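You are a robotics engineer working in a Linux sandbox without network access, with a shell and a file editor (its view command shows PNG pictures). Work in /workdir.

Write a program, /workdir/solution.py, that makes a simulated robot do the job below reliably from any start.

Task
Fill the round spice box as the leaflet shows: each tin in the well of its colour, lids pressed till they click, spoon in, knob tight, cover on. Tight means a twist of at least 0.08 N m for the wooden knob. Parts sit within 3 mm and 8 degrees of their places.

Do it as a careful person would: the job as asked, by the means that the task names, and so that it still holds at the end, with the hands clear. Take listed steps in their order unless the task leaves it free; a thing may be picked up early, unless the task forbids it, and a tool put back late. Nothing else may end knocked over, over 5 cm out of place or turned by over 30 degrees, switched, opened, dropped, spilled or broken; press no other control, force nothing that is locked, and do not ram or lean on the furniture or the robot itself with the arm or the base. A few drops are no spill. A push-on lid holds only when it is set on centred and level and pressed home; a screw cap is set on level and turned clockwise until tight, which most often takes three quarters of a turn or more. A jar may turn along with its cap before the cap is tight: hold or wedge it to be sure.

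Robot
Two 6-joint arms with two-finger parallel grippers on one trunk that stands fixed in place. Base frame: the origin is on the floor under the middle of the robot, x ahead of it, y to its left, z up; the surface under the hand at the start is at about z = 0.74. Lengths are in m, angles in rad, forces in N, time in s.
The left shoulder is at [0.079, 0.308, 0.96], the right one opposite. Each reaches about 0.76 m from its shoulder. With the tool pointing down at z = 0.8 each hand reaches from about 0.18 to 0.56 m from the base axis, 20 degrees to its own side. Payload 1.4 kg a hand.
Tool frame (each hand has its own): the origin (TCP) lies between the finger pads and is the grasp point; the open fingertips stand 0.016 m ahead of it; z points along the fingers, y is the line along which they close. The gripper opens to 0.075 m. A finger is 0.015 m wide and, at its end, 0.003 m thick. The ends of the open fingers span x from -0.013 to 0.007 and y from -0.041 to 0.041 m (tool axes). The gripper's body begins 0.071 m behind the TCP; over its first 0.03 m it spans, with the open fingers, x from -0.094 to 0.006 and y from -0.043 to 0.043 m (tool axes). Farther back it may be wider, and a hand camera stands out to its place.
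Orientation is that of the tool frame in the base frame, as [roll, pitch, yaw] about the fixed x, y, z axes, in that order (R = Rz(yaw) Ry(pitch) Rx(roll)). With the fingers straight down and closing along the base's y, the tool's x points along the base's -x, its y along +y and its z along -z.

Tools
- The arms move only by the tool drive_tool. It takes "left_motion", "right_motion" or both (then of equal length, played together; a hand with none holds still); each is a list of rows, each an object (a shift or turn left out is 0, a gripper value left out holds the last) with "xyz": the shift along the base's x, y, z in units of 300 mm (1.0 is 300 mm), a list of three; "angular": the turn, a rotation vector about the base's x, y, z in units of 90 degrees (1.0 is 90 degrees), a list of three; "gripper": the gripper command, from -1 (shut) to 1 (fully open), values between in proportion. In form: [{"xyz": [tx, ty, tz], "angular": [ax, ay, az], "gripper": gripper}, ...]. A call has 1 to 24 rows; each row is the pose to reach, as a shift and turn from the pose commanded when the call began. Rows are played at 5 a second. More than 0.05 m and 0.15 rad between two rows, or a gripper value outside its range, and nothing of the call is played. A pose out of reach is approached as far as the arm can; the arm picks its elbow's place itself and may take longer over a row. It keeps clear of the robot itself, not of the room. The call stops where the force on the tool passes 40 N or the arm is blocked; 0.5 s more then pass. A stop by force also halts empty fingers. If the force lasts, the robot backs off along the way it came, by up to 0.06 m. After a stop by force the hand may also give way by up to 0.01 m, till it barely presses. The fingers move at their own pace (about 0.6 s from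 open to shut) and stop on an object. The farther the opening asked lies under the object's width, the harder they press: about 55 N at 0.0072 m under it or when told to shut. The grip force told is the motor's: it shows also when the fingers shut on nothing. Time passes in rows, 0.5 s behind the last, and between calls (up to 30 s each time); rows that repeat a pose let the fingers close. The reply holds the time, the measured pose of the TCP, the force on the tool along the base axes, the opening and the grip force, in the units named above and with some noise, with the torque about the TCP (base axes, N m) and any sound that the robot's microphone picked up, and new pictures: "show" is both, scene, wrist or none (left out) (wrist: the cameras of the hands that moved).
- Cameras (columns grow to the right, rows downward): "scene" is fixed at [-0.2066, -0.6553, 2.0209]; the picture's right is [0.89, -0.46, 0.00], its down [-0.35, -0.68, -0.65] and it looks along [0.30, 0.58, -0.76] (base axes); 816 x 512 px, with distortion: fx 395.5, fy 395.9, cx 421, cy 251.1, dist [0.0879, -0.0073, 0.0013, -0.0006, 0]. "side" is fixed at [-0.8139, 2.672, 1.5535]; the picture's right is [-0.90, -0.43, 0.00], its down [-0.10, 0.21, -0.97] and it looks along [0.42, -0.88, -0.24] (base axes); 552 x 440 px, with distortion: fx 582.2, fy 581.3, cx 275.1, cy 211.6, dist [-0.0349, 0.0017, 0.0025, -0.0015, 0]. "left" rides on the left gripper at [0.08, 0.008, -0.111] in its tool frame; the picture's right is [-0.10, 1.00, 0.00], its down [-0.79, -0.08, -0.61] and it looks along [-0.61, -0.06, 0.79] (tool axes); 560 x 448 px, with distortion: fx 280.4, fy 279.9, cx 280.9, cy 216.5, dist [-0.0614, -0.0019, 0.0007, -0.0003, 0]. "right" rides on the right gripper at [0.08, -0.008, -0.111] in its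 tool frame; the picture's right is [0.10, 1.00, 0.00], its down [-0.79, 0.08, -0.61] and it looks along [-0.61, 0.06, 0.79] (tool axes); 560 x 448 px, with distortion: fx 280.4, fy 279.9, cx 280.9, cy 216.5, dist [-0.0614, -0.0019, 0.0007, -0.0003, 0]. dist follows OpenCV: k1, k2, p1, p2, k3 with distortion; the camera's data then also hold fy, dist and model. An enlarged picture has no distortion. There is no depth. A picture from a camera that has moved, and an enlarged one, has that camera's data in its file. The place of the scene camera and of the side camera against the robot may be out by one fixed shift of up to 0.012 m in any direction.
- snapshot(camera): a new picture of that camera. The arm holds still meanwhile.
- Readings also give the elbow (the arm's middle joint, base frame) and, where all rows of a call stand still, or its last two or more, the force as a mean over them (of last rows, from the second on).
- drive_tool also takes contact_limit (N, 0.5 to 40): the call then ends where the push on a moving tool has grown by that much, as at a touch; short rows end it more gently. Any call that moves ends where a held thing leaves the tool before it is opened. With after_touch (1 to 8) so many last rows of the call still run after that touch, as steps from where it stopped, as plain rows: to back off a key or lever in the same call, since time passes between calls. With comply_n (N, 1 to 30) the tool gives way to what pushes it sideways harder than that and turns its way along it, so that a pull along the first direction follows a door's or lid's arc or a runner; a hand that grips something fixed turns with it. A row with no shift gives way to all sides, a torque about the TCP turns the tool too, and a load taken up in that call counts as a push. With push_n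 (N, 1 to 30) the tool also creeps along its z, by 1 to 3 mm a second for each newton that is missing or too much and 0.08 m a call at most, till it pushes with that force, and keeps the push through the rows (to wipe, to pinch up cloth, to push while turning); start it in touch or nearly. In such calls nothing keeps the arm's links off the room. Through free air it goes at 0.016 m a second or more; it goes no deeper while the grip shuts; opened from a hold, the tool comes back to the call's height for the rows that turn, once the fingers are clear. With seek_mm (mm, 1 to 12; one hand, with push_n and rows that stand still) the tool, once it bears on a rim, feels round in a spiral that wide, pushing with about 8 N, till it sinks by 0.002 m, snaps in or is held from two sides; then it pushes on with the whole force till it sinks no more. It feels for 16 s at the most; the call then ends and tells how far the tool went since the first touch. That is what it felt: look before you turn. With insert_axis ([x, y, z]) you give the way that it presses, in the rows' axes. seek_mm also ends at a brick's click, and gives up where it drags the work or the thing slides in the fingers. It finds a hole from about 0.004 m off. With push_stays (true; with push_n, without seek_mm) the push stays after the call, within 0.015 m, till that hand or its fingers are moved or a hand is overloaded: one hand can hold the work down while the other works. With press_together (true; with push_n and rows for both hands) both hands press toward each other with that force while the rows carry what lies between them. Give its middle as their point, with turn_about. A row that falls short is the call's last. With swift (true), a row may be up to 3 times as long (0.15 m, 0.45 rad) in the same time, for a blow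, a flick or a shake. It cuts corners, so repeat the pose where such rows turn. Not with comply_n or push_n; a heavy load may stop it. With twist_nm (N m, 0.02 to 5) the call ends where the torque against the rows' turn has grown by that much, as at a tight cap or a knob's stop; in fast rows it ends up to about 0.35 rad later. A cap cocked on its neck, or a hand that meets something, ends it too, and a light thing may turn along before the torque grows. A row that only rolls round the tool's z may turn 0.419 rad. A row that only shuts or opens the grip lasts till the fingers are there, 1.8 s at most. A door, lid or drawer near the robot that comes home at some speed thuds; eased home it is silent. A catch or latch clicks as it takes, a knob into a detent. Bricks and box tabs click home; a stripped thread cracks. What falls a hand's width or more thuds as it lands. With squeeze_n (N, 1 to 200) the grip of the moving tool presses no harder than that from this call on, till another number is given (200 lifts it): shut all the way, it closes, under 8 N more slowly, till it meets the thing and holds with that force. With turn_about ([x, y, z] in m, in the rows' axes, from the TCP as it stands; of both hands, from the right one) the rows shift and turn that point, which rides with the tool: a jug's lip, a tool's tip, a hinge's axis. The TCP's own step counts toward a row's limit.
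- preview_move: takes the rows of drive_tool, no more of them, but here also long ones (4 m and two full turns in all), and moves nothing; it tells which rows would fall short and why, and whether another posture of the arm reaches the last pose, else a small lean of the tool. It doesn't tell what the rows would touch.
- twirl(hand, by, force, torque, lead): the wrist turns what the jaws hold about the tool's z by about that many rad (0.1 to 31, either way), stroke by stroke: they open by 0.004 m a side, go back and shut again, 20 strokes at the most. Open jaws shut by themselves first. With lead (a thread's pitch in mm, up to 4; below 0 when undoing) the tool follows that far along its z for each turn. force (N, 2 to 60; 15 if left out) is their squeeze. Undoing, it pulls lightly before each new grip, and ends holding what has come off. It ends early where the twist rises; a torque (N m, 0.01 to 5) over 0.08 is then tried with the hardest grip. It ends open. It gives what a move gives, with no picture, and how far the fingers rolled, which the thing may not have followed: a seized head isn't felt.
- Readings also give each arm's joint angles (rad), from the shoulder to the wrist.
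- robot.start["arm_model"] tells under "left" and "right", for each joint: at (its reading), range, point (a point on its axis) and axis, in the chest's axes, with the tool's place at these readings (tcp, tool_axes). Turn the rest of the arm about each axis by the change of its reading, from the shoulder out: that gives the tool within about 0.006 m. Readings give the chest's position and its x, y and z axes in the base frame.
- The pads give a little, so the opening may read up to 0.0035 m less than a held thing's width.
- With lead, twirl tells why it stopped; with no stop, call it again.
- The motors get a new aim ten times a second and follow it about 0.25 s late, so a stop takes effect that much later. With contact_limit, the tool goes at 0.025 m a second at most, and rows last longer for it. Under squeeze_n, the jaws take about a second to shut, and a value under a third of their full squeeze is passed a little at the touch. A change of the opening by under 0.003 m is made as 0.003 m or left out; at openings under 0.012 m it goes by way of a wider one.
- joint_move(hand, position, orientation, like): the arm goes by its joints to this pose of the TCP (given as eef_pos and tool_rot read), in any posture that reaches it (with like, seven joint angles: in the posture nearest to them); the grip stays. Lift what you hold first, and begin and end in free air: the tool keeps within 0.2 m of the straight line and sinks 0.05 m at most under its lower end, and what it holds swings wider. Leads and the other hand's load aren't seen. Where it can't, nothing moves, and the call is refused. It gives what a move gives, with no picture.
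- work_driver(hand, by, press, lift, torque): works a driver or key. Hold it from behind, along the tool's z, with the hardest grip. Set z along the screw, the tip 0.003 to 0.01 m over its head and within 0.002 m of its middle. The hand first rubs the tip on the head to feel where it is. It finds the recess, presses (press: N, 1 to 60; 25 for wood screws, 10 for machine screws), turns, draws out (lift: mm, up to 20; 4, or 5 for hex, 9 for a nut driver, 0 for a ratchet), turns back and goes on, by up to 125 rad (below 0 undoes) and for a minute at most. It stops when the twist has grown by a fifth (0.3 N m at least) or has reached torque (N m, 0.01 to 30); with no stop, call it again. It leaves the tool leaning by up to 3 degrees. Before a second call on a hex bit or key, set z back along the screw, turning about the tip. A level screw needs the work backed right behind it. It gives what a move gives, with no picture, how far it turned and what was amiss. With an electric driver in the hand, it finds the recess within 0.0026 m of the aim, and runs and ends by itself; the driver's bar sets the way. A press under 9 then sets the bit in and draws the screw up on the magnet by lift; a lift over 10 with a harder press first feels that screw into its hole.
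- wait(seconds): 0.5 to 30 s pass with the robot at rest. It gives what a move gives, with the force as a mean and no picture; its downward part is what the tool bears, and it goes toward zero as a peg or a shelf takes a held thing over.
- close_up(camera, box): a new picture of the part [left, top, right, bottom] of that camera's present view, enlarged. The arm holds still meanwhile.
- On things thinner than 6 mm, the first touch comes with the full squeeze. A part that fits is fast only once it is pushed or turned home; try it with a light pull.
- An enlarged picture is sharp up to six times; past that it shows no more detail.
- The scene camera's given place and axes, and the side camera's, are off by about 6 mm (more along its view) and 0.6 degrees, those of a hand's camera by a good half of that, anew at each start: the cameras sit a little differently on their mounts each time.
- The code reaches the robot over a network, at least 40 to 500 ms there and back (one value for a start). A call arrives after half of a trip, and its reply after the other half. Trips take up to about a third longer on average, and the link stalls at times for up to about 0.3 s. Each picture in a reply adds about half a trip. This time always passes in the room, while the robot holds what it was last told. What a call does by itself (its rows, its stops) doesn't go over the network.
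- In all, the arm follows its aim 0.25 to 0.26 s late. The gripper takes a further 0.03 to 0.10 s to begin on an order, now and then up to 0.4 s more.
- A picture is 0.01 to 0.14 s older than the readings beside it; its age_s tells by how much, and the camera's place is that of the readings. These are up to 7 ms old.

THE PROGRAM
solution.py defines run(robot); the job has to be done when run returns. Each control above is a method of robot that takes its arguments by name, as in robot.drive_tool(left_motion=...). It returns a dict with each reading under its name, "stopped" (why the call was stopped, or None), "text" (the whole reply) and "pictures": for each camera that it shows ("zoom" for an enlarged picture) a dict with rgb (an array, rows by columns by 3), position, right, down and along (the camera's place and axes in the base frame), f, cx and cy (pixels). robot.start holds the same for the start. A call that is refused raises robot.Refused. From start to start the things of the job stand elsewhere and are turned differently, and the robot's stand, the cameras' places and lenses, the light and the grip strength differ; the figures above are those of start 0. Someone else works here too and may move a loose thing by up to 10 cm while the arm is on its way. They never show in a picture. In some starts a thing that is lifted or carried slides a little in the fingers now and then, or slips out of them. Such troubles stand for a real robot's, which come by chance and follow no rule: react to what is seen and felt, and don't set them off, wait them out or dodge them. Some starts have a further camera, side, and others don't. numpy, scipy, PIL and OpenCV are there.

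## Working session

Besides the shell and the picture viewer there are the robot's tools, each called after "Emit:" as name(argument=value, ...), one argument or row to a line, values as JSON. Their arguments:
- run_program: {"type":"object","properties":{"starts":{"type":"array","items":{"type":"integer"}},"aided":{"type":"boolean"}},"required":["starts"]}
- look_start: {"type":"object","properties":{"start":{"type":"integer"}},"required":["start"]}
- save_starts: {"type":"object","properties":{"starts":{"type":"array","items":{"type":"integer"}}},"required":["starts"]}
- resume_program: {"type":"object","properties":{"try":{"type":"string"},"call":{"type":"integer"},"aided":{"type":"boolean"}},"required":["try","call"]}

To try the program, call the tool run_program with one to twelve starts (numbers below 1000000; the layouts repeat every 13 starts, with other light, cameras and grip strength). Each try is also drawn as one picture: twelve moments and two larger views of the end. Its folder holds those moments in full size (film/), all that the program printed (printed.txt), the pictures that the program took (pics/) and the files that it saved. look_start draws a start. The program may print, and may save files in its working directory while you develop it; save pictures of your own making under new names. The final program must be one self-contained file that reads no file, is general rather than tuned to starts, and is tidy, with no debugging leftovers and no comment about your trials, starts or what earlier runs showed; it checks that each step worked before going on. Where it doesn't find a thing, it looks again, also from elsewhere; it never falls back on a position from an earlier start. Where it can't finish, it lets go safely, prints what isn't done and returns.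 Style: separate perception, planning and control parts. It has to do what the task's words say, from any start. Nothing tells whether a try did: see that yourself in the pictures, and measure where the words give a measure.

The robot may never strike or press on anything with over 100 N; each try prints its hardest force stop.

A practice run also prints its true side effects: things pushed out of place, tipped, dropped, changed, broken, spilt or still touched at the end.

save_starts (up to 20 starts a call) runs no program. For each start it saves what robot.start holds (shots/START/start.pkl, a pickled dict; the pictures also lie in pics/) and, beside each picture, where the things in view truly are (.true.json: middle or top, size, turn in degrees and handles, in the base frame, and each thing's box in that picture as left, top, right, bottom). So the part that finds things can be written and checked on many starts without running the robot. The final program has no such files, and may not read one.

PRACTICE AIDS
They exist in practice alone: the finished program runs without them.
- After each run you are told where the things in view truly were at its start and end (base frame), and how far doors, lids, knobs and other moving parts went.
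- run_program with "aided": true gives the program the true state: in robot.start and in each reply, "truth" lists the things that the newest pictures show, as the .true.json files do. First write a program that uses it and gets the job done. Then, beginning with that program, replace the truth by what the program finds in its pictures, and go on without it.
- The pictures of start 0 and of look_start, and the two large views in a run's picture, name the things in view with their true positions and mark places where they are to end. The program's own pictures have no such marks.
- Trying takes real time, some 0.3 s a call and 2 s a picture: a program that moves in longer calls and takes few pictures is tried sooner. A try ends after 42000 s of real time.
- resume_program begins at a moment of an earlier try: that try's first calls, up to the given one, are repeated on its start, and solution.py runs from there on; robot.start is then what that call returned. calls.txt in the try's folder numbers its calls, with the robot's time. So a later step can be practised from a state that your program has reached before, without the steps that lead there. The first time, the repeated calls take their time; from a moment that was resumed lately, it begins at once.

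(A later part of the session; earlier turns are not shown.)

View /workdir/v/a.png

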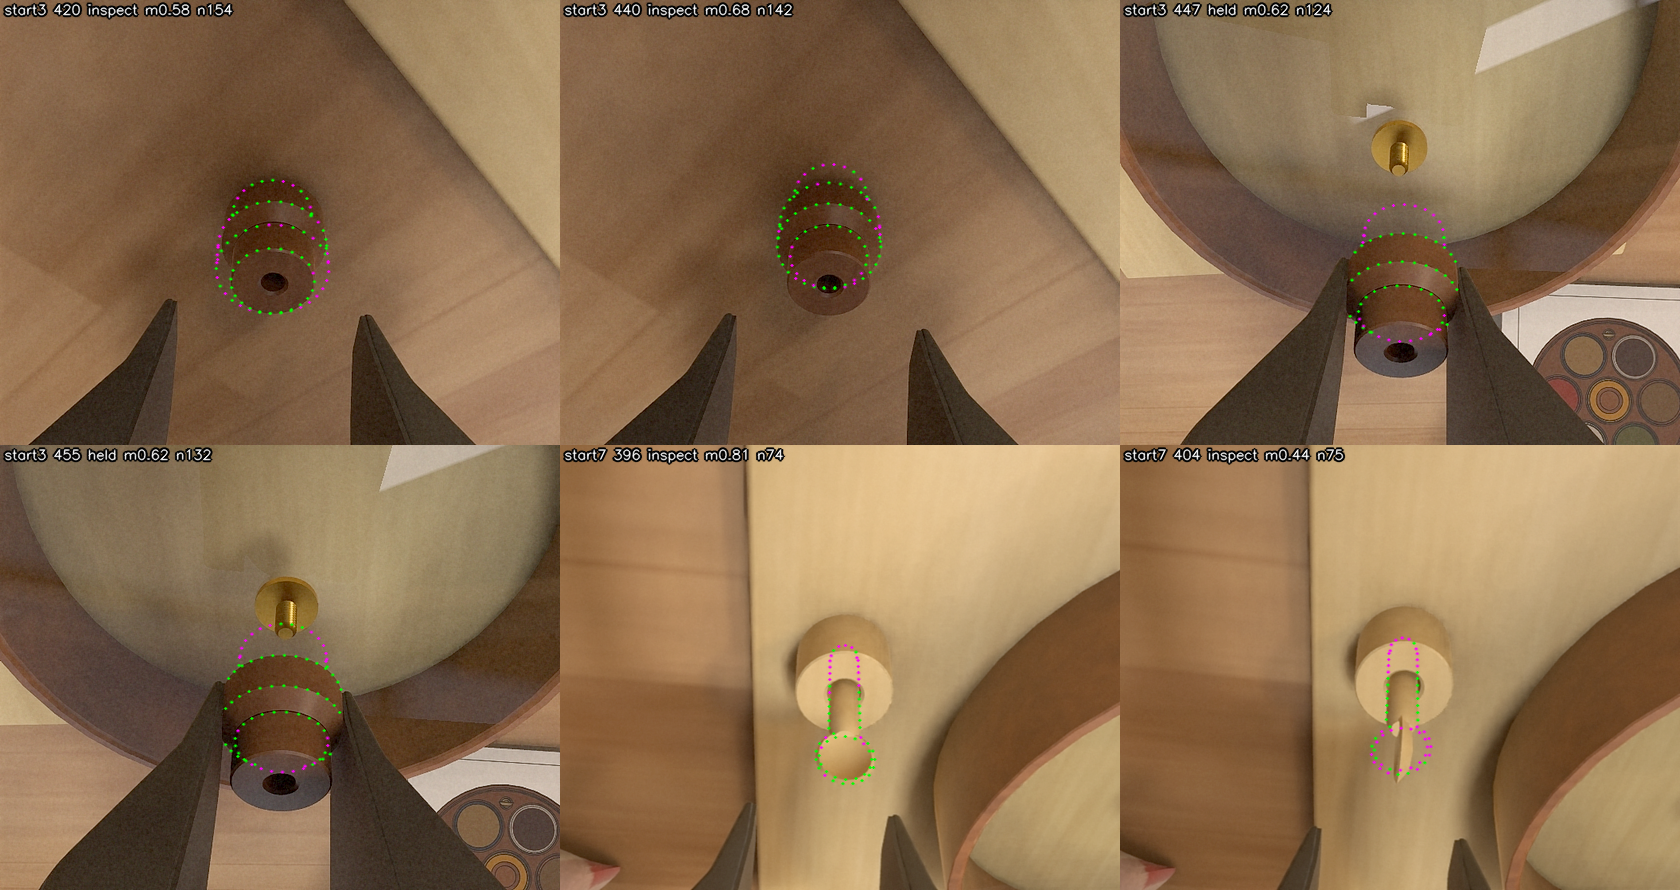

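```bash
cd /workdir && wc -l src/*.py && cat src/00_head.py src/10_shapes.py
```

```text
  101 src/00_head.py
  232 src/10_shapes.py
  300 src/20_fit.py
  216 src/22_find.py
  371 src/30_plan.py
  245 src/40_arm.py
  181 src/45_crew.py
  373 src/50_job.py
 2019 total
"""Fill the round spice box: tins, lids, spoon, knob, cover.

The file has four parts.  Geometry holds the known shapes of the parts and of the robot.
Perception finds those shapes in the hand cameras' pictures.  Planning chooses hands, grasps
and paths.  Control moves the soft arms, and does and checks each step of the job.
"""
import math
from contextlib import suppress
from dataclasses import dataclass
from functools import cache, cached_property, partial
from itertools import product

import cv2
import numpy as np
from scipy.optimize import least_squares, linear_sum_assignment
from scipy.spatial import ConvexHull
from scipy.spatial.transform import Rotation

MM = 0.001
DEG = np.pi / 180
UP = np.array([0.0, 0.0, 1.0])


# ======================================================================================
# Geometry
# ======================================================================================

def turn(vector):
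    """Rotation matrix of a rotation vector."""
    return cv2.Rodrigues(np.array(vector, float))[0]


def turn_of(matrix):
    """Rotation vector of a rotation matrix."""
    return Rotation.from_matrix(matrix).as_rotvec()


def turn_between(a, b):
    """Shortest rotation vector that takes the unit vector a to b."""
    axis = np.cross(a, b)
    return axis / max(np.linalg.norm(axis), 1e-12) * np.arctan2(np.linalg.norm(axis), a @ b)


def wrap(angle):
    return (angle + np.pi) % (2 * np.pi) - np.pi


def heading(vector):
    return np.arctan2(vector[1], vector[0])


def level(angle):
    """Horizontal unit vector of that heading."""
    return np.array([np.cos(angle), np.sin(angle), 0.0])


def apart(a, b):
    """Horizontal distance."""
    return np.hypot(a[0] - b[0], a[1] - b[1])


class Pose:
    """A rigid frame with origin p and axes R."""

    def __init__(self, p=(0.0, 0.0, 0.0), R=np.eye(3)):
        self.p, self.R = np.array(p, float), np.array(R, float)

    def __matmul__(self, other):
        return Pose(self.p + self.R @ other.p, self.R @ other.R)

    def inverse(self):
        return Pose(-self.p @ self.R, self.R.T)

    def place(self, points):
        return np.asarray(points) @ self.R.T + self.p

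    def local(self, points):
        return (np.asarray(points) - self.p) @ self.R

    def moved(self, shift, rotation=(0.0, 0.0, 0.0)):
        """Shifted, and turned about its own origin."""
        return Pose(self.p + shift, turn(rotation) @ self.R)

    def raised(self, height):
        return Pose(self.p + height * UP, self.R)

    def toward(self, other, share):
        return self.moved(share * (other.p - self.p), share * turn_of(other.R @ self.R.T))

    @property
    def axis(self):
        return self.R[:, 2]

    @property
    def lean(self):
        return np.arccos(np.clip(self.R[2, 2], -1, 1))

    @property
    def yaw(self):
        return heading(self.R[:, 0])


def table(rows, columns):
    """Rows of lengths in mm as an array in m."""
    return np.array(rows, float).reshape(-1, columns) * MM


class Shape:
    """A kind of part, in a frame at the middle of its foot with z up.  Lengths are given in mm.

    solids, clear: opaque and clear tubes (x, y, inner radius, outer radius, bottom, top)
    rings: level circles that show as edges (x, y, radius, z)
    walls: upright cylinders whose sides show as edges (x, y, radius, bottom, top)
    ovals: upright ellipses that face along y (half width, half height, y, z)
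    """

    def __init__(self, name, solids, rings, walls=(), clear=(), ovals=(), has_yaw=False):
        self.name, self.has_yaw = name, has_yaw
        self.solids = table(solids, 6)
        self.bulk = np.vstack([self.solids, table(clear, 6)])
        self.rings, self.walls, self.ovals = table(rings, 4), table(walls, 5), table(ovals, 4)
        self.radius = np.max(np.hypot(*self.bulk[:, :2].T) + self.bulk[:, 3])
        self.height = self.bulk[:, 5].max()

    def edges(self, eye, spacing):
        """Points on the edges as seen from eye, and the edges' directions there."""
        points, along = [], []
        loops = [((x, y, z), r * np.eye(3)[:2]) for x, y, r, z in self.rings]
        loops += [((0, y, z), np.array([(a, 0, 0), (0, 0, b)])) for a, b, y, z in self.ovals]
        for centre, axes in loops:
            count = max(12, int(2 * np.pi * axes.max() / spacing))
            angle = 2 * np.pi * np.arange(count) / count
            points.append(centre + np.c_[np.cos(angle), np.sin(angle)] @ axes)
            along.append(np.c_[-np.sin(angle), np.cos(angle)] @ axes / axes.max())
        for x, y, radius, bottom, top in self.walls:
            to_eye = eye - (x, y, 0)
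            spread = np.arccos(min(1.0, radius / max(np.hypot(*to_eye[:2]), 1e-6)))
            count = max(2, int((top - bottom) / spacing))
            heights = bottom + (top - bottom) * (np.arange(count) + 0.5) / count
            for side in (-1, 1) if spread > 0.3 else ():
                foot = (x, y, 0) + radius * level(heading(to_eye) + side * spread)
                points.append(foot + heights[:, None] * UP)
                along.append(np.tile(UP, (count, 1)))
        return np.vstack(points), np.vstack(along)

    @cached_property
    def skin(self):
        """Points on the outside, for checks of clearance."""
        points = []
        for x, y, _, radius, bottom, top in self.bulk:
            angle = np.linspace(0, 2 * np.pi, int(8 + radius / (1.5 * MM)), endpoint=False)
            points += [np.c_[x + radius * np.cos(angle), y + radius * np.sin(angle), z + 0 * angle]
                       for z in (bottom, top)]
        return np.vstack(points)


WELLS = [(0.0, 0.0)] + [tuple(58 * level(a * DEG)[:2]) for a in range(30, 360, 60)]
SPOON_HOLE = (-75.5, 0.0)

BOX = Shape(
    "box",
    solids=[(0, 0, 0, 94.5, 0, 6), (0, 0, 84, 95, 0, 22), (0, 0, 85, 88.5, 0, 29.7),
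            (*SPOON_HOLE, 5.5, 12, 0, 29)]
    + [(*w, 25.5, 32, 0, 28.5) for w in WELLS] + [(*w, 27, 31, 0, 30) for w in WELLS],
    rings=[(0, 0, 94.4, 0), (0, 0, 94.8, 21.9), (0, 0, 88.55, 21.95), (0, 0, 88.45, 29.65),
           (*SPOON_HOLE, 5, 28.5), (*SPOON_HOLE, 6.6, 30)]
    + [(*w, r, z) for w in WELLS for r, z in ((25.45, 28.45), (27, 30), (23, 6.3))],
    walls=[(0, 0, 95, 0, 22)], has_yaw=True)
TIN = Shape(
    "tin",
    solids=[(0, 0, 23.2, 25, 0, 41.8), (0, 0, 0, 24, 0, 28)],
    rings=[(0, 0, 24.6, 41.8), (0, 0, 23.2, 41.85), (0, 0, 24.95, 0.7)],
    walls=[(0, 0, 25, 1, 41)])
LID = Shape(
    "lid",
    solids=[(0, 0, 0, 7.5, 8, 20.5), (0, 0, 0, 6, 8, 22)], clear=[(0, 0, 0, 25.5, 0, 8)],
    rings=[(0, 0, 25.5, 8), (0, 0, 25.5, 5), (0, 0, 20.5, 0), (0, 0, 7.5, 8.05),
           (0, 0, 7.47, 20.45), (0, 0, 6, 22)],
    walls=[(0, 0, 7.45, 8, 20.5)])
KNOB = Shape(
    "knob",
    solids=[(0, 0, 0, 11.6, 0, 16), (0, 0, 0, 15, 15.8, 26), (0, 0, 0, 11, 26, 30)],
    rings=[(0, 0, 11.5, 0.2), (0, 0, 15, 15.9), (0, 0, 15, 25.9), (0, 0, 11, 30)],
    walls=[(0, 0, 11.6, 0, 15), (0, 0, 15, 16, 26)])
COVER = Shape(
    "cover",
    solids=[(0, 0, 91.2, 95, 0, 49.5), (0, 0, 0, 9, 49.5, 50.7), (0, 0, 0, 2.7, 49.5, 61.7)],
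    clear=[(0, 0, 0, 91, 46, 49.5)],
    rings=[(0, 0, 95, 0.3), (0, 0, 94.8, 49.4), (0, 0, 91.2, 49.7), (0, 0, 89.8, 0.6),
           (0, 0, 8.95, 50.7), (0, 0, 3, 51.1), (0, 0, 1.9, 61.7)],
    walls=[(0, 0, 95, 0, 49), (0, 0, 2.95, 51, 61)])
HOLDER = Shape(
    "spoon holder",
    solids=[(0, 0, 5.3, 15, 0, 19.8), (0, 0, 0, 4, 0, 42)],
    rings=[(0, 0, 15, 0), (0, 0, 14.7, 19.9), (0, 0, 5.2, 19.6)],
    walls=[(0, 0, 15, 0, 20)])
SPOON = Shape(
    "spoon",
    solids=[(0, 0, 0, 4.5, 0, 40)], clear=[(0, 0, 0, 8, 40, 59)],
    rings=[(0, 0, 4.2, 0.3)], walls=[(0, 0, 4.53, 1, 37)],
    ovals=[(7.25, 8.5, 2.3, 50.1), (8.16, 10.25, 1.8, 49.5)], has_yaw=True)
LEAFLET = Shape(
    "leaflet", rings=[],
    solids=[(x, y, 0, 24, 0, top) for x, top in ((18, 90), (48, 200), (80, 300))
            for y in range(-195, 196, 30)])
PARTS = {COVER: 1, TIN: 7, HOLDER: 1, KNOB: 1, LID: 7}    # what is to be found, large things first

# Where parts belong, each in the frame of what takes it.
WELL_SEATS = [Pose(np.r_[well, 6] * MM) for well in WELLS]
LID_SEAT = Pose(37 * MM * UP)
SPOON_SEAT = Pose(np.r_[SPOON_HOLE, 6] * MM, turn(90 * DEG * UP))
KNOB_SEAT = Pose(51 * MM * UP)
COVER_SEAT = Pose(22 * MM * UP)


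@dataclass(eq=False)
class Thing:
    """A part and where it is believed to be."""
    shape: Shape
    pose: Pose
    name: str = ""
    colour: np.ndarray = None
    seat: "Thing" = None        # what it has been fitted to
    lost: bool = False          # it is no longer where it was believed to be
    bad_grips: tuple = ()       # hands and tilts with which it could not be reached

    def __str__(self):
        return self.name or self.shape.name

    @property
    def middle(self):
        return self.pose.place(self.shape.height / 2 * UP)

    def tubes(self, rows):
        """The given tubes of its shape where they stand, taken as upright."""
        bottom = self.pose.place(rows[:, [0, 1, 4]])
        top = self.pose.place(rows[:, [0, 1, 5]])
        return np.c_[(bottom[:, :2] + top[:, :2]) / 2, rows[:, 2:4], bottom[:, 2], top[:, 2]]


# The gripper, in the tool frame.  A finger is given by cuts across it: z, x of its far edge, and
# its thickness; its edge on the camera's side is straight.
FINGER_FRONT = 6.5 * MM
FINGER_CUTS = table([(16, -6, 2.7), (-12, -30, 7.4), (-30, -46, 15), (-42, -62, 21), (-53, -94, 27),
                     (-71, -94, 30)], 3)
FINGER_OUTLINE = table([(6.5, 14.9, -30), (6.5, 7.4, -12.2), (6, 2.7, 15.6), (6, 0, 15.6),
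                        (-5.6, -0.15, 15.3), (-27, 0.3, -9.6)], 3)
PALM = table([(-94, 6, -43, 43, -95, -71), (-72, -14, -30, 30, -200, -95)], 6)
CAMERA_ARM = table([(-14, 70, -14, 14, -119, -107), (66, 92, -20, 20, -126, -99)], 6)
LENS = np.array([0.081, 0.0, -0.111])
PINCH = np.array([1.5, 0.0, 10.0]) * MM     # the point between the pads that holds a part
OPEN = 75 * MM
DOWN = np.diag([-1.0, 1.0, -1.0])


def finger_corners(width, side, cuts):
    return np.array([(x, side * (width / 2 + y), z) for z, far, thick in cuts
                     for x in (FINGER_FRONT, far) for y in (0, thick)])


@cache
def gripper_hulls(width):
    """The gripper as convex pieces, each as the planes that bound it."""
    pieces = [finger_corners(width, side, cuts) for side in (-1, 1)
              for cuts in (FINGER_CUTS[:2], FINGER_CUTS[1:4], FINGER_CUTS[3:])]
    pieces += [list(product(*block.reshape(3, 2))) for block in PALM]
    return [np.unique(ConvexHull(piece).equations.round(6), axis=0) for piece in pieces]


@cache
def gripper_skin(width):
    """Points on the gripper's outside: those of the fingertips, and those of the rest."""
    points = []
    for z in np.r_[16:-10:-4, -14:-72:-8] * MM:
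        far, thick = (np.interp(-z, -FINGER_CUTS[:, 0], FINGER_CUTS[:, k]) for k in (1, 2))
        for x in np.linspace(far, FINGER_FRONT, 5 if z > -10 * MM else 8):
            points += [(x, side * (width / 2 + y), z) for side in (-1, 1) for y in (0, thick)]
    for block in np.vstack([PALM, CAMERA_ARM]):
        points += product(*(np.linspace(a, b, 2 + int((b - a) / (25 * MM)))
                            for a, b in block.reshape(3, 2)))
    return np.array(points)


# The arms.  Joints: heading, shoulder, elbow, wrist pitch, wrist yaw, roll.
ARM_BASE = {"left": np.array([0.06, 0.3, 0.96]), "right": np.array([0.06, -0.3, 0.96])}
SHOULDER, UPPER_ARM, FOREARM, WRIST, ELBOW_CRANK = 0.02, 0.264, 0.2523, 0.0741, 0.2402
TCP_FROM_WRIST = np.array([0.044, 0.0, 0.166])
JOINT_LOW = np.array([-2.5, -1.536, ELBOW_CRANK, -1.536, -1.536, -2.059])
JOINT_HIGH = np.array([2.5, 2.059, 3.054, 1.536, 1.536, 2.059])
JOINT_RESERVE = np.array([5, 5, 17, 5, 5, 6]) * DEG
STAND_FRONT, STAND_SIDE, STAND_TOP, POST = 0.166, 0.45, 0.86, 0.063     # with the berth they need
COUNTER = 0.74


def arm_chain(hand, q):
    """A point on each joint's axis, the axes, and the pose of the tool."""
    out, side = level(q[0]), level(q[0] + np.pi / 2)
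    points = [ARM_BASE[hand], ARM_BASE[hand] + SHOULDER * out]
    pitch = q[1] + q[2] + q[3]
    for length, angle in ((UPPER_ARM, q[1]), (FOREARM, q[1] + q[2] - ELBOW_CRANK), (WRIST, pitch)):
        points.append(points[-1] + length * (np.sin(angle) * out + np.cos(angle) * UP))
    wrist = turn(pitch * side) @ turn(q[0] * UP)
    R = wrist @ turn((q[4], 0, 0)) @ turn(q[5] * UP)
    return (np.array(points + points[-1:]), np.array([UP, side, side, side, wrist[:, 0], R[:, 2]]),
            Pose(points[-1] + R @ TCP_FROM_WRIST, R))


def forward(hand, q):
    return arm_chain(hand, q)[2]


def jacobian(hand, q, point):
    """Shift of a point that rides with the tool, and its turn, for each joint."""
    points, axes, _ = arm_chain(hand, q)
    return np.vstack([np.cross(axes, point - points).T, axes.T])


def inverse(hand, pose):
    """Joint angles for a tool pose; beyond the reach, those of the stretched arm."""
    x, y, z = pose.p - pose.R @ TCP_FROM_WRIST - ARM_BASE[hand]
    course = math.atan2(y, x)
    out = math.cos(course) * pose.R[0] + math.sin(course) * pose.R[1]
    side = math.cos(course) * pose.R[1] - math.sin(course) * pose.R[0]
    pitch = math.atan2(out[2], pose.R[2, 2]) % (2 * np.pi)
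    r = math.hypot(x, y) - SHOULDER - WRIST * math.sin(pitch)
    z -= WRIST * math.cos(pitch)
    cosine = (r * r + z * z - UPPER_ARM ** 2 - FOREARM ** 2) / (2 * UPPER_ARM * FOREARM)
    bend = math.acos(max(-1.0, min(1.0, cosine)))
    shoulder = math.atan2(r, z) - math.atan2(FOREARM * math.sin(bend),
                                             UPPER_ARM + FOREARM * math.cos(bend))
    elbow = bend + ELBOW_CRANK
    return np.array([course, shoulder, elbow, pitch - shoulder - elbow,
                     -math.asin(max(-1.0, min(1.0, side[2]))), math.atan2(side[0], side[1])])
```

```bash
cd /workdir && cat src/20_fit.py src/22_find.py
```

```text
# ======================================================================================
# Perception
# ======================================================================================

class View:
    """A picture, with the pose of its camera (x right, y down, z along)."""

    def __init__(self, picture, pose, tool=None, width=OPEN):
        self.picture, self.pose, self.tool, self.width = picture, pose, tool, width
        self.rgb = picture["rgb"]
        self.focal = np.array([picture["f"], picture.get("fy", picture["f"])])
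        self.centre = np.array([picture["cx"], picture["cy"]])
        self.lens = np.array(picture.get("dist", np.zeros(5)), float)
        self.size = np.array(self.rgb.shape[1::-1])
        self.blurred = {}

    def pixels(self, points):
        seen = self.pose.local(points).astype(np.asarray(points).dtype)
        depth = np.maximum(seen[..., 2], 1e-3)
        x, y = seen[..., 0] / depth, seen[..., 1] / depth
        if self.lens.any():
            k1, k2, p1, p2, _ = self.lens.tolist()
            r2 = np.minimum(x * x + y * y, 2.5)
            gain = 1 + r2 * (k1 + k2 * r2) + 2 * p1 * y + 2 * p2 * x
            x, y = x * gain + p2 * r2, y * gain + p1 * r2
        (fx, fy), (cx, cy) = self.focal.tolist(), self.centre.tolist()
        return np.stack([x * fx + cx, y * fy + cy], -1)

    def inside(self, points, border=4):
        pixels = self.pixels(points)
        return np.all((pixels > border) & (pixels < self.size - 1 - border), -1)

    def scale(self, point):
        """Pixels per metre at that point."""
        return self.focal[0] / max(self.pose.local(point)[2], 0.03)

    def shows(self, points, others=()):
        """Which points are in the picture, and hidden neither by the gripper nor by others."""
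        shown = self.inside(points)
        if others and shown.any():
            tubes = np.vstack([thing.tubes(thing.shape.solids) for thing in others])
            shown[shown] = ~behind_tubes(points[shown], self.pose.p, tubes, 0.0)
        if self.tool is not None and shown.any():
            shown[shown] = ~behind_hulls(self.tool.local(points[shown]), self.tool.local(self.pose.p),
                                         gripper_hulls(round(self.width, 3)))
        return shown

    def rays(self, pixels):
        optics = np.array([[self.focal[0], 0, self.centre[0]], [0, self.focal[1], self.centre[1]],
                           [0, 0, 1]])
        flat = cv2.undistortPoints(np.reshape(pixels, (-1, 1, 2)).astype(float), optics, self.lens)
        return np.c_[flat[:, 0], np.ones(len(flat))] @ self.pose.R.T

    @cached_property
    def gripper_mask(self):
        """The pixels that show the gripper."""
        columns, rows = self.size // 4
        pixels = np.stack(np.meshgrid(np.arange(columns), np.arange(rows)), -1) * 4 + 1.5
        eye = self.tool.local(self.pose.p)
        hidden = behind_hulls(eye + self.rays(pixels) @ self.tool.R, eye,
                              gripper_hulls(round(self.width, 3)), 1.2 * MM)
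        return cv2.resize(hidden.reshape(rows, columns).astype(np.uint8), tuple(self.size)) > 0

    def colours(self, points):
        return sample(cv2.GaussianBlur(self.rgb, (0, 0), 1.0), self.pixels(points)[None])[0] + 1.0

    @cached_property
    def warmth(self):
        """How far from white each pixel is; not a number on the gripper."""
        smooth = cv2.GaussianBlur(self.rgb.astype(np.float32), (0, 0), 1.0)
        return np.where(self.gripper_mask, np.nan, 1 - smooth.min(2) / (smooth.max(2) + 20))

    def probe(self, image, points):
        """An image's values at rows of points; not a number outside the picture."""
        pixels = self.pixels(points).astype(np.float32)
        return cv2.remap(image, pixels, None, cv2.INTER_NEAREST, borderValue=np.nan)

    @cached_property
    def tone(self):
        """The picture on a scale where the grain is about even."""
        return cv2.GaussianBlur(16 * np.sqrt(self.rgb.astype(np.float32) + 4), (0, 0), 0.8)

    @cached_property
    def slopes(self):
        smooth = cv2.GaussianBlur(self.tone, (0, 0), 0.6)
        gx, gy = (cv2.Sobel(smooth, -1, *order, scale=1 / 8) for order in ((1, 0), (0, 1)))
        return (gx * gx - gy * gy).sum(2), 2 * (gx * gy).sum(2)

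    @cached_property
    def grain(self):
        """The slope of tone that a plain surface shows."""
        return max(0.3, float(np.sqrt(np.percentile(np.hypot(*self.slopes), 40))))

    def edge_map(self, blur):
        """Edges of even strength, as harmonics of their direction, blurred by so many pixels."""
        if not self.blurred:
            power = np.hypot(*self.slopes) + 1e-9
            weight = power / (cv2.dilate(power, np.ones((5, 5))) + (2.5 * self.grain) ** 2)
            if self.tool is not None:
                weight *= ~self.gripper_mask
            self.blurred[0] = weight[..., None] * harmonics(*(s / power for s in self.slopes))
        if blur not in self.blurred:
            self.blurred[blur] = cv2.GaussianBlur(self.blurred[0], (0, 0), blur) * math.hypot(1, blur)
        return self.blurred[blur]


def harmonics(cos2, sin2):
    return np.stack([cos2, sin2, 0.8 * (cos2 * cos2 - sin2 * sin2), 1.6 * cos2 * sin2], -1)


def sample(image, pixels):
    return cv2.remap(image, np.asarray(pixels, np.float32), None, cv2.INTER_LINEAR)


def behind_tubes(points, eye, tubes, slack):
    """Which points are hidden from the eye by upright tubes, these made thinner by slack."""
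    ray = (eye - points)[:, None]
    start = points[:, None, :2] - tubes[:, :2]
    rise = np.where(np.abs(ray[..., 2]) < 1e-9, 1e-9, ray[..., 2])
    ends = [(z - points[:, 2:]) / rise for z in (tubes[:, 4] + slack, tubes[:, 5] - slack)]
    run = (ray[..., :2] ** 2).sum(-1) + 1e-12
    nearest = -(start * ray[..., :2]).sum(-1) / run
    miss = (start ** 2).sum(-1) - nearest ** 2 * run
    outer = np.sqrt(np.maximum((tubes[:, 3] - slack) ** 2 - miss, 0) / run)
    inner = np.sqrt(np.maximum((tubes[:, 2] + slack) ** 2 * (tubes[:, 2] > 0) - miss, 0) / run)
    enter = np.maximum(np.maximum(np.minimum(*ends), nearest - outer), 0)
    leave = np.minimum(np.minimum(np.maximum(*ends), nearest + outer), 1)
    return ((enter < leave) & ((enter < nearest - inner) | (leave > nearest + inner))).any(1)


def behind_hulls(points, eye, hulls, margin=0.7 * MM):
    """Which points are hidden from the eye by convex bodies, these grown by the margin."""
    hidden = np.zeros(len(points), bool)
    for planes in hulls:
        rate = (eye - points) @ planes[:, :3].T + 1e-12
        crossing = (margin - planes[:, 3] - points @ planes[:, :3].T) / rate
        hidden |= (np.where(rate < 0, crossing, 0).max(1).clip(0)
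                   < np.where(rate > 0, crossing, 1).min(1))
    return hidden


def outline(view, shape, pose, others=(), pitch=6):
    """The edges of a shape that the view shows: points so many pixels apart, and directions."""
    eye = pose.local(view.pose.p)
    points, along = shape.edges(eye, pitch / view.scale(pose.p))
    keep = ~behind_tubes(points, eye, shape.solids, 0.35 * MM)
    points, along = pose.place(points[keep]), along[keep] @ pose.R.T
    keep = view.shows(points, others)
    return points[keep], along[keep]


def edge_normals(view, points, along):
    step = view.pixels(points + 1e-4 * along) - view.pixels(points)
    step /= np.linalg.norm(step, axis=1, keepdims=True) + 1e-12
    return np.c_[step[:, 1], -step[:, 0]]


def support(view, placings, normals, blur, all_round=False):
    """How well each placing (a set of points) of an outline lies on the picture's edges.  If all round,
    edges along the outline's main direction are not enough."""
    wanted = harmonics(normals[:, 0] ** 2 - normals[:, 1] ** 2, 2 * normals[:, 0] * normals[:, 1])
    found = sample(view.edge_map(blur), view.pixels(placings.astype(np.float32)))
    weights = [wanted / len(wanted)]
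    if all_round:
        across = wanted[:, :2] @ wanted[:, :2].mean(0) < 0
        weights.append(1.6 * wanted * across[:, None] / max(across.sum(), 1))
    return (found.reshape(len(found), -1) @ np.float32(weights).reshape(len(weights), -1).T).min(1)


def nearest_edges(view, points, normals, span):
    """How far along its normal each point is from an edge (pixels), and how clear that edge is."""
    steps = np.arange(-span - 1.5, span + 1.6, 0.5)
    across = view.pixels(points)[:, None] + steps[:, None] * normals[:, None]
    beside = np.c_[-normals[:, 1], normals[:, 0]][:, None]
    profile = sum(sample(view.tone, across + k * beside) for k in (-3, -1.5, 0, 1.5, 3)) / 5
    slope = np.linalg.norm(profile[:, 3:-1] - profile[:, 1:-3], axis=2)
    before, here, after = slope[:, :-2], slope[:, 1:-1], slope[:, 2:]
    place = steps[3:-3] + 0.25 * (before - after) / np.minimum(before - 2 * here + after, -1e-6)
    clear = ((here >= before) & (here > after)) * here ** 2 / (here ** 2 + (2 * view.grain) ** 2)
    best = np.arange(len(points)), np.argmax(clear / (1 + (steps[3:-3] / span) ** 2), 1)
    return np.clip(place[best], -span, span), clear[best]


def leeway(shift, rotation=0.0, axes=np.eye(3)):
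    """How far a pose may be off (one standard deviation) along and about the given axes."""
    spread = np.zeros((6, 6))
    spread[:3, :3], spread[3:, 3:] = axes * shift, axes * rotation
    return spread


@dataclass
class Fit:
    pose: Pose
    match: float = 0.0      # share of the outline that lies on edges
    count: int = 0          # points of the outline that are in view


def fit_outline(view, edges_at, guess, spread, pivot):
    """The pose near the guess whose outline, edges_at(pose), best fits the picture."""
    random = np.random.default_rng(0)

    def posed(u):
        step = spread @ u
        return Pose(pivot + step[:3] + turn(step[3:]) @ (guess.p - pivot), turn(step[3:]) @ guess.R)

    def linear(u):
        """The outline at u, its normals, and how its points move with u in space and in pixels."""
        points, along = edges_at(posed(u))
        if len(points) < 12:
            raise Unseen
        normals = edge_normals(view, points, along)
        lever = points - pivot - spread[:3] @ u
        moves = spread[:3].T[:, None] + np.cross(spread[3:].T[:, None], lever)
        rates = ((view.pixels(points + 0.01 * moves) - view.pixels(points)) * normals).sum(-1).T
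        return points, normals, moves, 100 * rates

    def search(blurs):
        """A cloud of unlike poses, narrowed down on ever sharper edge maps."""
        best, cloud = np.zeros(6), None
        for blur in blurs:
            points, normals, moves, rates = linear(best)
            strength, modes = np.linalg.eigh(rates.T @ rates / len(rates))
            if cloud is None and math.sqrt(strength[-1]) < blur / 2 and blur > 1:
                continue
            some = random.permutation(len(points))[:200]
            stride = modes / np.sqrt(strength / (0.8 * blur) ** 2 + 3)
            for grain in (0.8 * blur, 0.5 * blur):
                if cloud is None:
                    trial = 1.4 * random.normal(size=(2500, 6))
                else:
                    trial = np.vstack([cloud, np.repeat(cloud, 14, 0)
                                       + random.normal(size=(14 * len(cloud), 6)) @ stride.T])
                placings = points[some] + np.tensordot(trial - best, moves[:, some], 1)
                score = support(view, placings, normals[some], blur) - 0.004 * (trial ** 2).sum(1)
                trial = trial[np.argsort(-score)[:1000]]
                cells = np.round(trial @ modes * np.sqrt(np.abs(strength)) / grain)
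                cloud = trial[np.sort(np.unique(cells, axis=0, return_index=True)[1])[:50]]
            best = cloud[0]
        return best

    def refine(u):
        for span in (3, 2, 1.5):
            points, normals, _, rates = linear(u)
            offset, clear = nearest_edges(view, points, normals, span)
            step = np.zeros(6)
            for width in (span, 0.6 * span, 0.9):
                weight = clear / (1 + ((offset - rates @ step) / width) ** 2) ** 2
                normal = rates.T @ (rates * weight[:, None]) + np.eye(6)
                step = np.linalg.solve(normal, rates.T @ (weight * offset) - u)
            u = u + step
        return Fit(posed(u), np.mean(clear * (np.abs(offset - rates @ step) < 1.0)), len(points))

    fits = [Fit(guess)]
    for blurs in (8, 4, 2, 1), (2, 1), ():
        with suppress(Unseen):
            fits.append(refine(search(blurs)))
    return max(fits, key=lambda fit: fit.match * fit.count ** 0.3)


class Unseen(Exception):
    """Too little of an outline is in view."""


def without_spin(spread, axis):
    return np.vstack([spread[:3], spread[3:] - np.outer(axis, axis @ spread[3:])])


def fit_shape(view, shape, guess, spread, others=()):
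    if not shape.has_yaw:
        spread = without_spin(spread, guess.axis)
    return fit_outline(view, lambda pose: outline(view, shape, pose, others), guess, spread,
                       guess.place(shape.height / 2 * UP))


def fit_assembly(view, base, parts, guess, spread, others=()):
    """Fits a base as one body with the parts that are fitted to it."""
    members = [Thing(thing.shape, guess @ base.pose.inverse() @ thing.pose) for thing in (base, *parts)]
    pieces = [outline(view, thing.shape, thing.pose, [*others, *(set(members) - {thing})])
              for thing in members]
    points, along = (np.vstack(piece) for piece in zip(*pieces))
    points, along = guess.local(points), along @ guess.R
    if not base.shape.has_yaw:
        spread = without_spin(spread, guess.axis)
    return fit_outline(view, lambda pose: (pose.place(points), along @ pose.R.T), guess, spread,
                       guess.place(base.shape.height * UP))


def fit_fingers(view, width):
    """Where the open fingers are, in a view whose own frame is the tool's."""
    points, along = [], []
    for a, b in zip(FINGER_OUTLINE, FINGER_OUTLINE[1:]):
        length = np.linalg.norm(b - a)
        shares = np.linspace(0.15, 0.85, 4 + int(length / (1.5 * MM)))[:, None]
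        for mirror in ((1, 1, 1), (1, -1, 1)):
            points.append((a + shares * (b - a) + (0, width / 2, 0)) * mirror)
            along.append(np.tile((b - a) / length * mirror, (len(shares), 1)))
    points, along = np.vstack(points), np.vstack(along)
    return fit_outline(view, lambda pose: (pose.place(points), along), Pose(),
                       leeway(3.5 * MM, 0.15 * DEG), np.zeros(3))

SEARCHED = np.array([[0.12, -0.8], [0.92, 0.8]])   # corners of the part of the counter in reach
SURE = 0.62                                         # the match from which a fit is believed
SPICES = {"turmeric": (150, 100, 22), "chili": (130, 42, 28), "salt": (150, 128, 108),
          "mint": (48, 68, 33), "cumin": (145, 66, 20), "mustard": (48, 39, 30),
          "coriander": (48, 64, 88)}


def grid(low, high, pitch, z=0.0):
    x, y = np.meshgrid(*(np.arange(a + pitch / 2, b, pitch) for a, b in zip(low, high)))
    return np.c_[x.ravel(), y.ravel(), np.full(x.size, z)]


def rests(shape, toppled):
    """The poses in which a part may rest at the origin of the counter."""
    floor = (COUNTER + 3 * MM) * UP
    lying = Pose((-shape.height / 2, 0, 0.75 * shape.radius), turn((0, 80 * DEG, 0)))
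    return [Pose(floor)] + [Pose(floor, turn(yaw * DEG * UP)) @ lying
                            for yaw in range(0, 360 if toppled else 0, 30)]


def scan(view, shape, poses, blur=1, area=SEARCHED):
    """Where the view may show that shape in one of the poses, shifted over an area of the counter.
    Gives (score, pose), best first."""
    tile = 0.08
    places, scores, kinds = [], [], []
    for centre, rest in product(grid(*area, tile), poses):
        pose = rest.moved(centre)
        scale = view.scale(pose.p)
        if not 400 < scale < 2500 or not view.inside(pose.p, -0.7 * tile * scale):
            continue
        eye = pose.local(view.pose.p)
        points, along = shape.edges(eye, max(3 / scale, shape.radius / 6))
        keep = ~behind_tubes(points, eye, shape.solids, 0.35 * MM)
        points, along = pose.place(points[keep]), along[keep] @ pose.R.T
        shifts = grid((-tile / 2,) * 2, (tile / 2,) * 2, min(4 * MM * blur, 1.7 * blur / scale))
        places.append(centre + shifts)
        scores.append(support(view, points + shifts[:, None], edge_normals(view, points, along), blur,
                              all_round=True))
        kinds += [rest] * len(shifts)
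    found = []
    if places:
        places, scores = np.vstack(places), np.concatenate(scores)
        while len(found) < 14 and scores.max() > 0:
            best = scores.argmax()
            found.append((scores[best], kinds[best].moved(places[best])))
            scores[apart(places.T, places[best]) < max(shape.radius, 0.02)] = 0
    return found


def fit_loose(view, shape, pose, others, shift=6 * MM):
    """Fits a part that rests near the pose.  A lid or a toppled part may lie askew."""
    askew = shape is LID or pose.lean > 20 * DEG
    fit = fit_shape(view, shape, pose, leeway(shift, (7 if askew else 1) * DEG), others)
    return fit_shape(view, shape, fit.pose, leeway(1.5 * MM, 1.5 * DEG), others)


def fit_nearest(view, thing, searches, others):
    """Fits a part by ever wider searches, each a guess and its leeway, until a fit is good.  A later
    one has to be clearly better, for it is easily drawn to the bolder edges of something else."""
    best = Fit(thing.pose)
    for guess, spread in searches:
        if best.match < 0.7:
            fit = fit_shape(view, thing.shape, guess, spread, others)
            fit = fit_shape(view, thing.shape, fit.pose, spread / 3, others)
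            best = fit if fit.match > 1.15 * best.match else best
    return best


def fit_held(view, thing, others):
    """Fits a part between the fingers, where it may have slid or swung."""
    spread = leeway(np.array([2, 1, 2]) * MM, np.array([1, 4, 1]) * DEG, view.tool.R)
    return fit_nearest(view, thing, [(thing.pose, k * spread) for k in (0.3, 1, 2.5)], others)


def fit_seated(view, thing, depth, others):
    """Fits a part in its seat of that depth, or stuck on its way in."""
    searches = [(thing.pose.raised(share * depth), leeway(size * MM, 1.5 * size * DEG))
                for share, size in ((0, 0.7), (0, 2), (0.5, 4), (1, 4))]
    return fit_nearest(view, thing, searches, others)


def sits(fit, seat):
    return (fit.match > 0.45 and np.linalg.norm(fit.pose.p - seat.p) < 2.8 * MM
            and fit.pose.axis @ seat.axis > np.cos(5 * DEG))


def identify(view, guess, others):
    """The part that the view shows where one is guessed: that one, or a standing one of about its size."""
    guesses, ray = [guess], guess.middle - view.pose.p
    for shape in (TIN, HOLDER, KNOB, LID) if guess.shape is not COVER else ():
        middle = view.pose.p + ray * (COUNTER + 3 * MM + shape.height / 2 - view.pose.p[2]) / ray[2]
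        if shape is not guess.shape or guess.pose.lean > 0:
            guesses.append(Thing(shape, Pose(middle - shape.height / 2 * UP)))
    best_match, best = SURE, None
    for thing in guesses:
        fit = fit_loose(view, thing.shape, thing.pose, others)
        whole = outline(View(view.picture, view.pose), thing.shape, fit.pose)[0]
        if fit.match > best_match and fit.count > max(40, 0.6 * len(whole)):
            best_match, best = fit.match, Thing(thing.shape, fit.pose)
    if best is not None and best.shape is TIN:
        best.colour = tin_colour(view, best, others)
    return best if best is None or best.shape is not TIN or best.colour is not None else None


def tin_colour(view, tin, others):
    """The colour of a tin's wall near the rim, above its label."""
    wall = tin.pose.place([radius * MM * level(angle) + z * MM * UP for radius in (23, 25.2)
                           for z in (35, 37, 39) for angle in np.linspace(0, 2 * np.pi, 40)])
    wall = wall[view.shows(wall, [tin, *others])]
    return np.median(view.colours(wall), 0) if len(wall) > 30 else None


def well_colours(views):
    """The colour of each well's floor, from views given with the box's pose in them."""
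    floor = grid((-0.021, -0.021), (0.021, 0.021), 3 * MM, 0.8 * MM)
    floor = floor[np.hypot(*floor[:, :2].T) < 0.021]
    samples = [[np.full(3, 128.0)] for _ in WELL_SEATS]
    for view, pose in views:
        for found, seat in zip(samples, WELL_SEATS):
            points = (pose @ seat).place(floor)
            found.extend(view.colours(points)[view.shows(points, [Thing(BOX, pose)])])
    return [np.median(found, 0) for found in samples]


def colour_gaps(colours, others):
    """Squared differences between colours, mostly by hue."""
    def traits(rgb):
        total = np.sum(rgb, 1, keepdims=True)
        return np.c_[np.diff(rgb, axis=1) / total, 0.08 * np.log(total)]

    return ((traits(np.array(colours))[:, None] - traits(np.array(others))) ** 2).sum(2)


def name_colours(colours):
    """A different spice for each colour."""
    return [list(SPICES)[k] for k in
            linear_sum_assignment(colour_gaps(colours, list(SPICES.values())))[1]]


def roughness(views, places):
    """How strong the edges are that the views show round each place; infinite if none shows it."""
    disc = np.array([radius * level(angle) for radius in (0.012, 0.024, 0.036)
                     for angle in np.linspace(0, 2 * np.pi, 12, endpoint=False)])
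    spread = np.array([np.ptp(view.probe(view.warmth, places[:, None] + disc), axis=1)
                       for view in views])
    return np.ma.median(np.ma.masked_invalid(spread), 0).filled(np.inf)


def spot_box(view):
    """The fit of the box, if the view shows it.  The spoon's hole tells which way it is turned."""
    guesses = [found for yaw in (0, 15, 30, 45)
               for found in scan(view, BOX, [Pose(COUNTER * UP, turn(yaw * DEG * UP))], 3)[:2]]
    guesses.sort(key=lambda found: -found[0])
    best = max((fit_shape(view, BOX, pose, leeway(10 * MM, 3.5 * DEG)) for _, pose in guesses[:4]),
               key=lambda fit: fit.match * fit.count, default=None)
    if best is None or best.match < 0.4:
        return None
    turned = [best.pose @ Pose(R=turn(k * 60 * DEG * UP)) for k in range(6)]
    holes = np.array([pose.place(np.r_[SPOON_HOLE, 29] * MM) for pose in turned])
    light = np.where(view.shows(holes), view.colours(holes).sum(1), np.nan)
    if np.isfinite(light).sum() < 3 or np.nanmin(light) > 0.7 * np.nanmedian(light):
        return None
    return fit_shape(view, BOX, turned[np.nanargmin(light)], leeway(2 * MM, DEG))


def spot_moved(view, base, parts, others):
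    """The best fit of a box or cover, with its parts, within a hand's width of where it was."""
    area = base.pose.p[:2] + [[-0.12], [0.12]]
    yaws = (0, -9, 9, -18, 18, -27, 27) if base.shape.has_yaw else (0,)
    fits = [fit_assembly(view, base, parts, pose.moved(0, yaw * DEG * UP), leeway(6 * MM, 3 * DEG), others)
            for _, pose in scan(view, base.shape, [Pose(base.pose.p * UP, base.pose.R)], 3, area)[:2]
            for yaw in yaws]
    return max((fit for fit in fits if fit.count > 150 and lies_flat(fit.pose)),
               key=lambda fit: fit.match, default=Fit(base.pose))


def lies_flat(pose):
    return pose.lean < 5 * DEG and abs(pose.p[2] - COUNTER - 4 * MM) < 16 * MM


def spot_leaflet(views, box):
    """The pose of the leaflet's foot behind the box: a straight edge with white paper beyond it."""
    places = grid(box.p[:2] + (0.1, -0.2), box.p[:2] + (0.36, 0.2), 0.012, COUNTER)
    best_score, best = 0.0, Pose(box.p + (0.15, 0, 0))
    for yaw in np.arange(-24, 25, 3) * DEG:
        edge = places[:, None] + np.linspace(-0.2, 0.2, 17)[:, None] * level(yaw + np.pi / 2)
        score = sum(np.nansum(view.probe(view.warmth, edge - 8 * MM * level(yaw))
                              - view.probe(view.warmth, edge + 8 * MM * level(yaw)), 1)
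                    for view in views)
        if score.max() > best_score:
            best_score, best = score.max(), Pose(places[score.argmax()], turn(yaw * UP))
    return best


def solve_offsets(sightings, box):
    """The offsets of each arm's joints and the turn of its camera that make all sightings agree.

    A sighting is (hand, joint readings, pose of the box in the tool frame).  Also gives the box."""
    spread = np.r_[np.tile([0.5, 0.4, 0.4, 2.2, 2.2, 2.2, 0.4, 0.4, 0.4], 2) * DEG, 0.05, 0.05, 1.0]

    def unpack(u):
        x = u * spread
        errors = {hand: (part[:6], Pose(PINCH - turn(part[6:]) @ PINCH, turn(part[6:])))
                  for hand, part in zip(ARM_BASE, (x[:9], x[9:18]))}
        return errors, Pose((*(box.p[:2] + x[18:20]), COUNTER), turn((box.yaw + x[20]) * UP))

    def misfit(u):
        errors, pose = unpack(u)
        parts = [u]
        for hand, joints, seen in sightings:
            found = forward(hand, joints + errors[hand][0]) @ errors[hand][1] @ seen
            parts += [(found.p - pose.p) / MM, turn_of(found.R @ pose.R.T) / (0.3 * DEG)]
        return np.concatenate(parts)

    return unpack(least_squares(misfit, np.zeros(21), loss="soft_l1", f_scale=2.5).x)
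```

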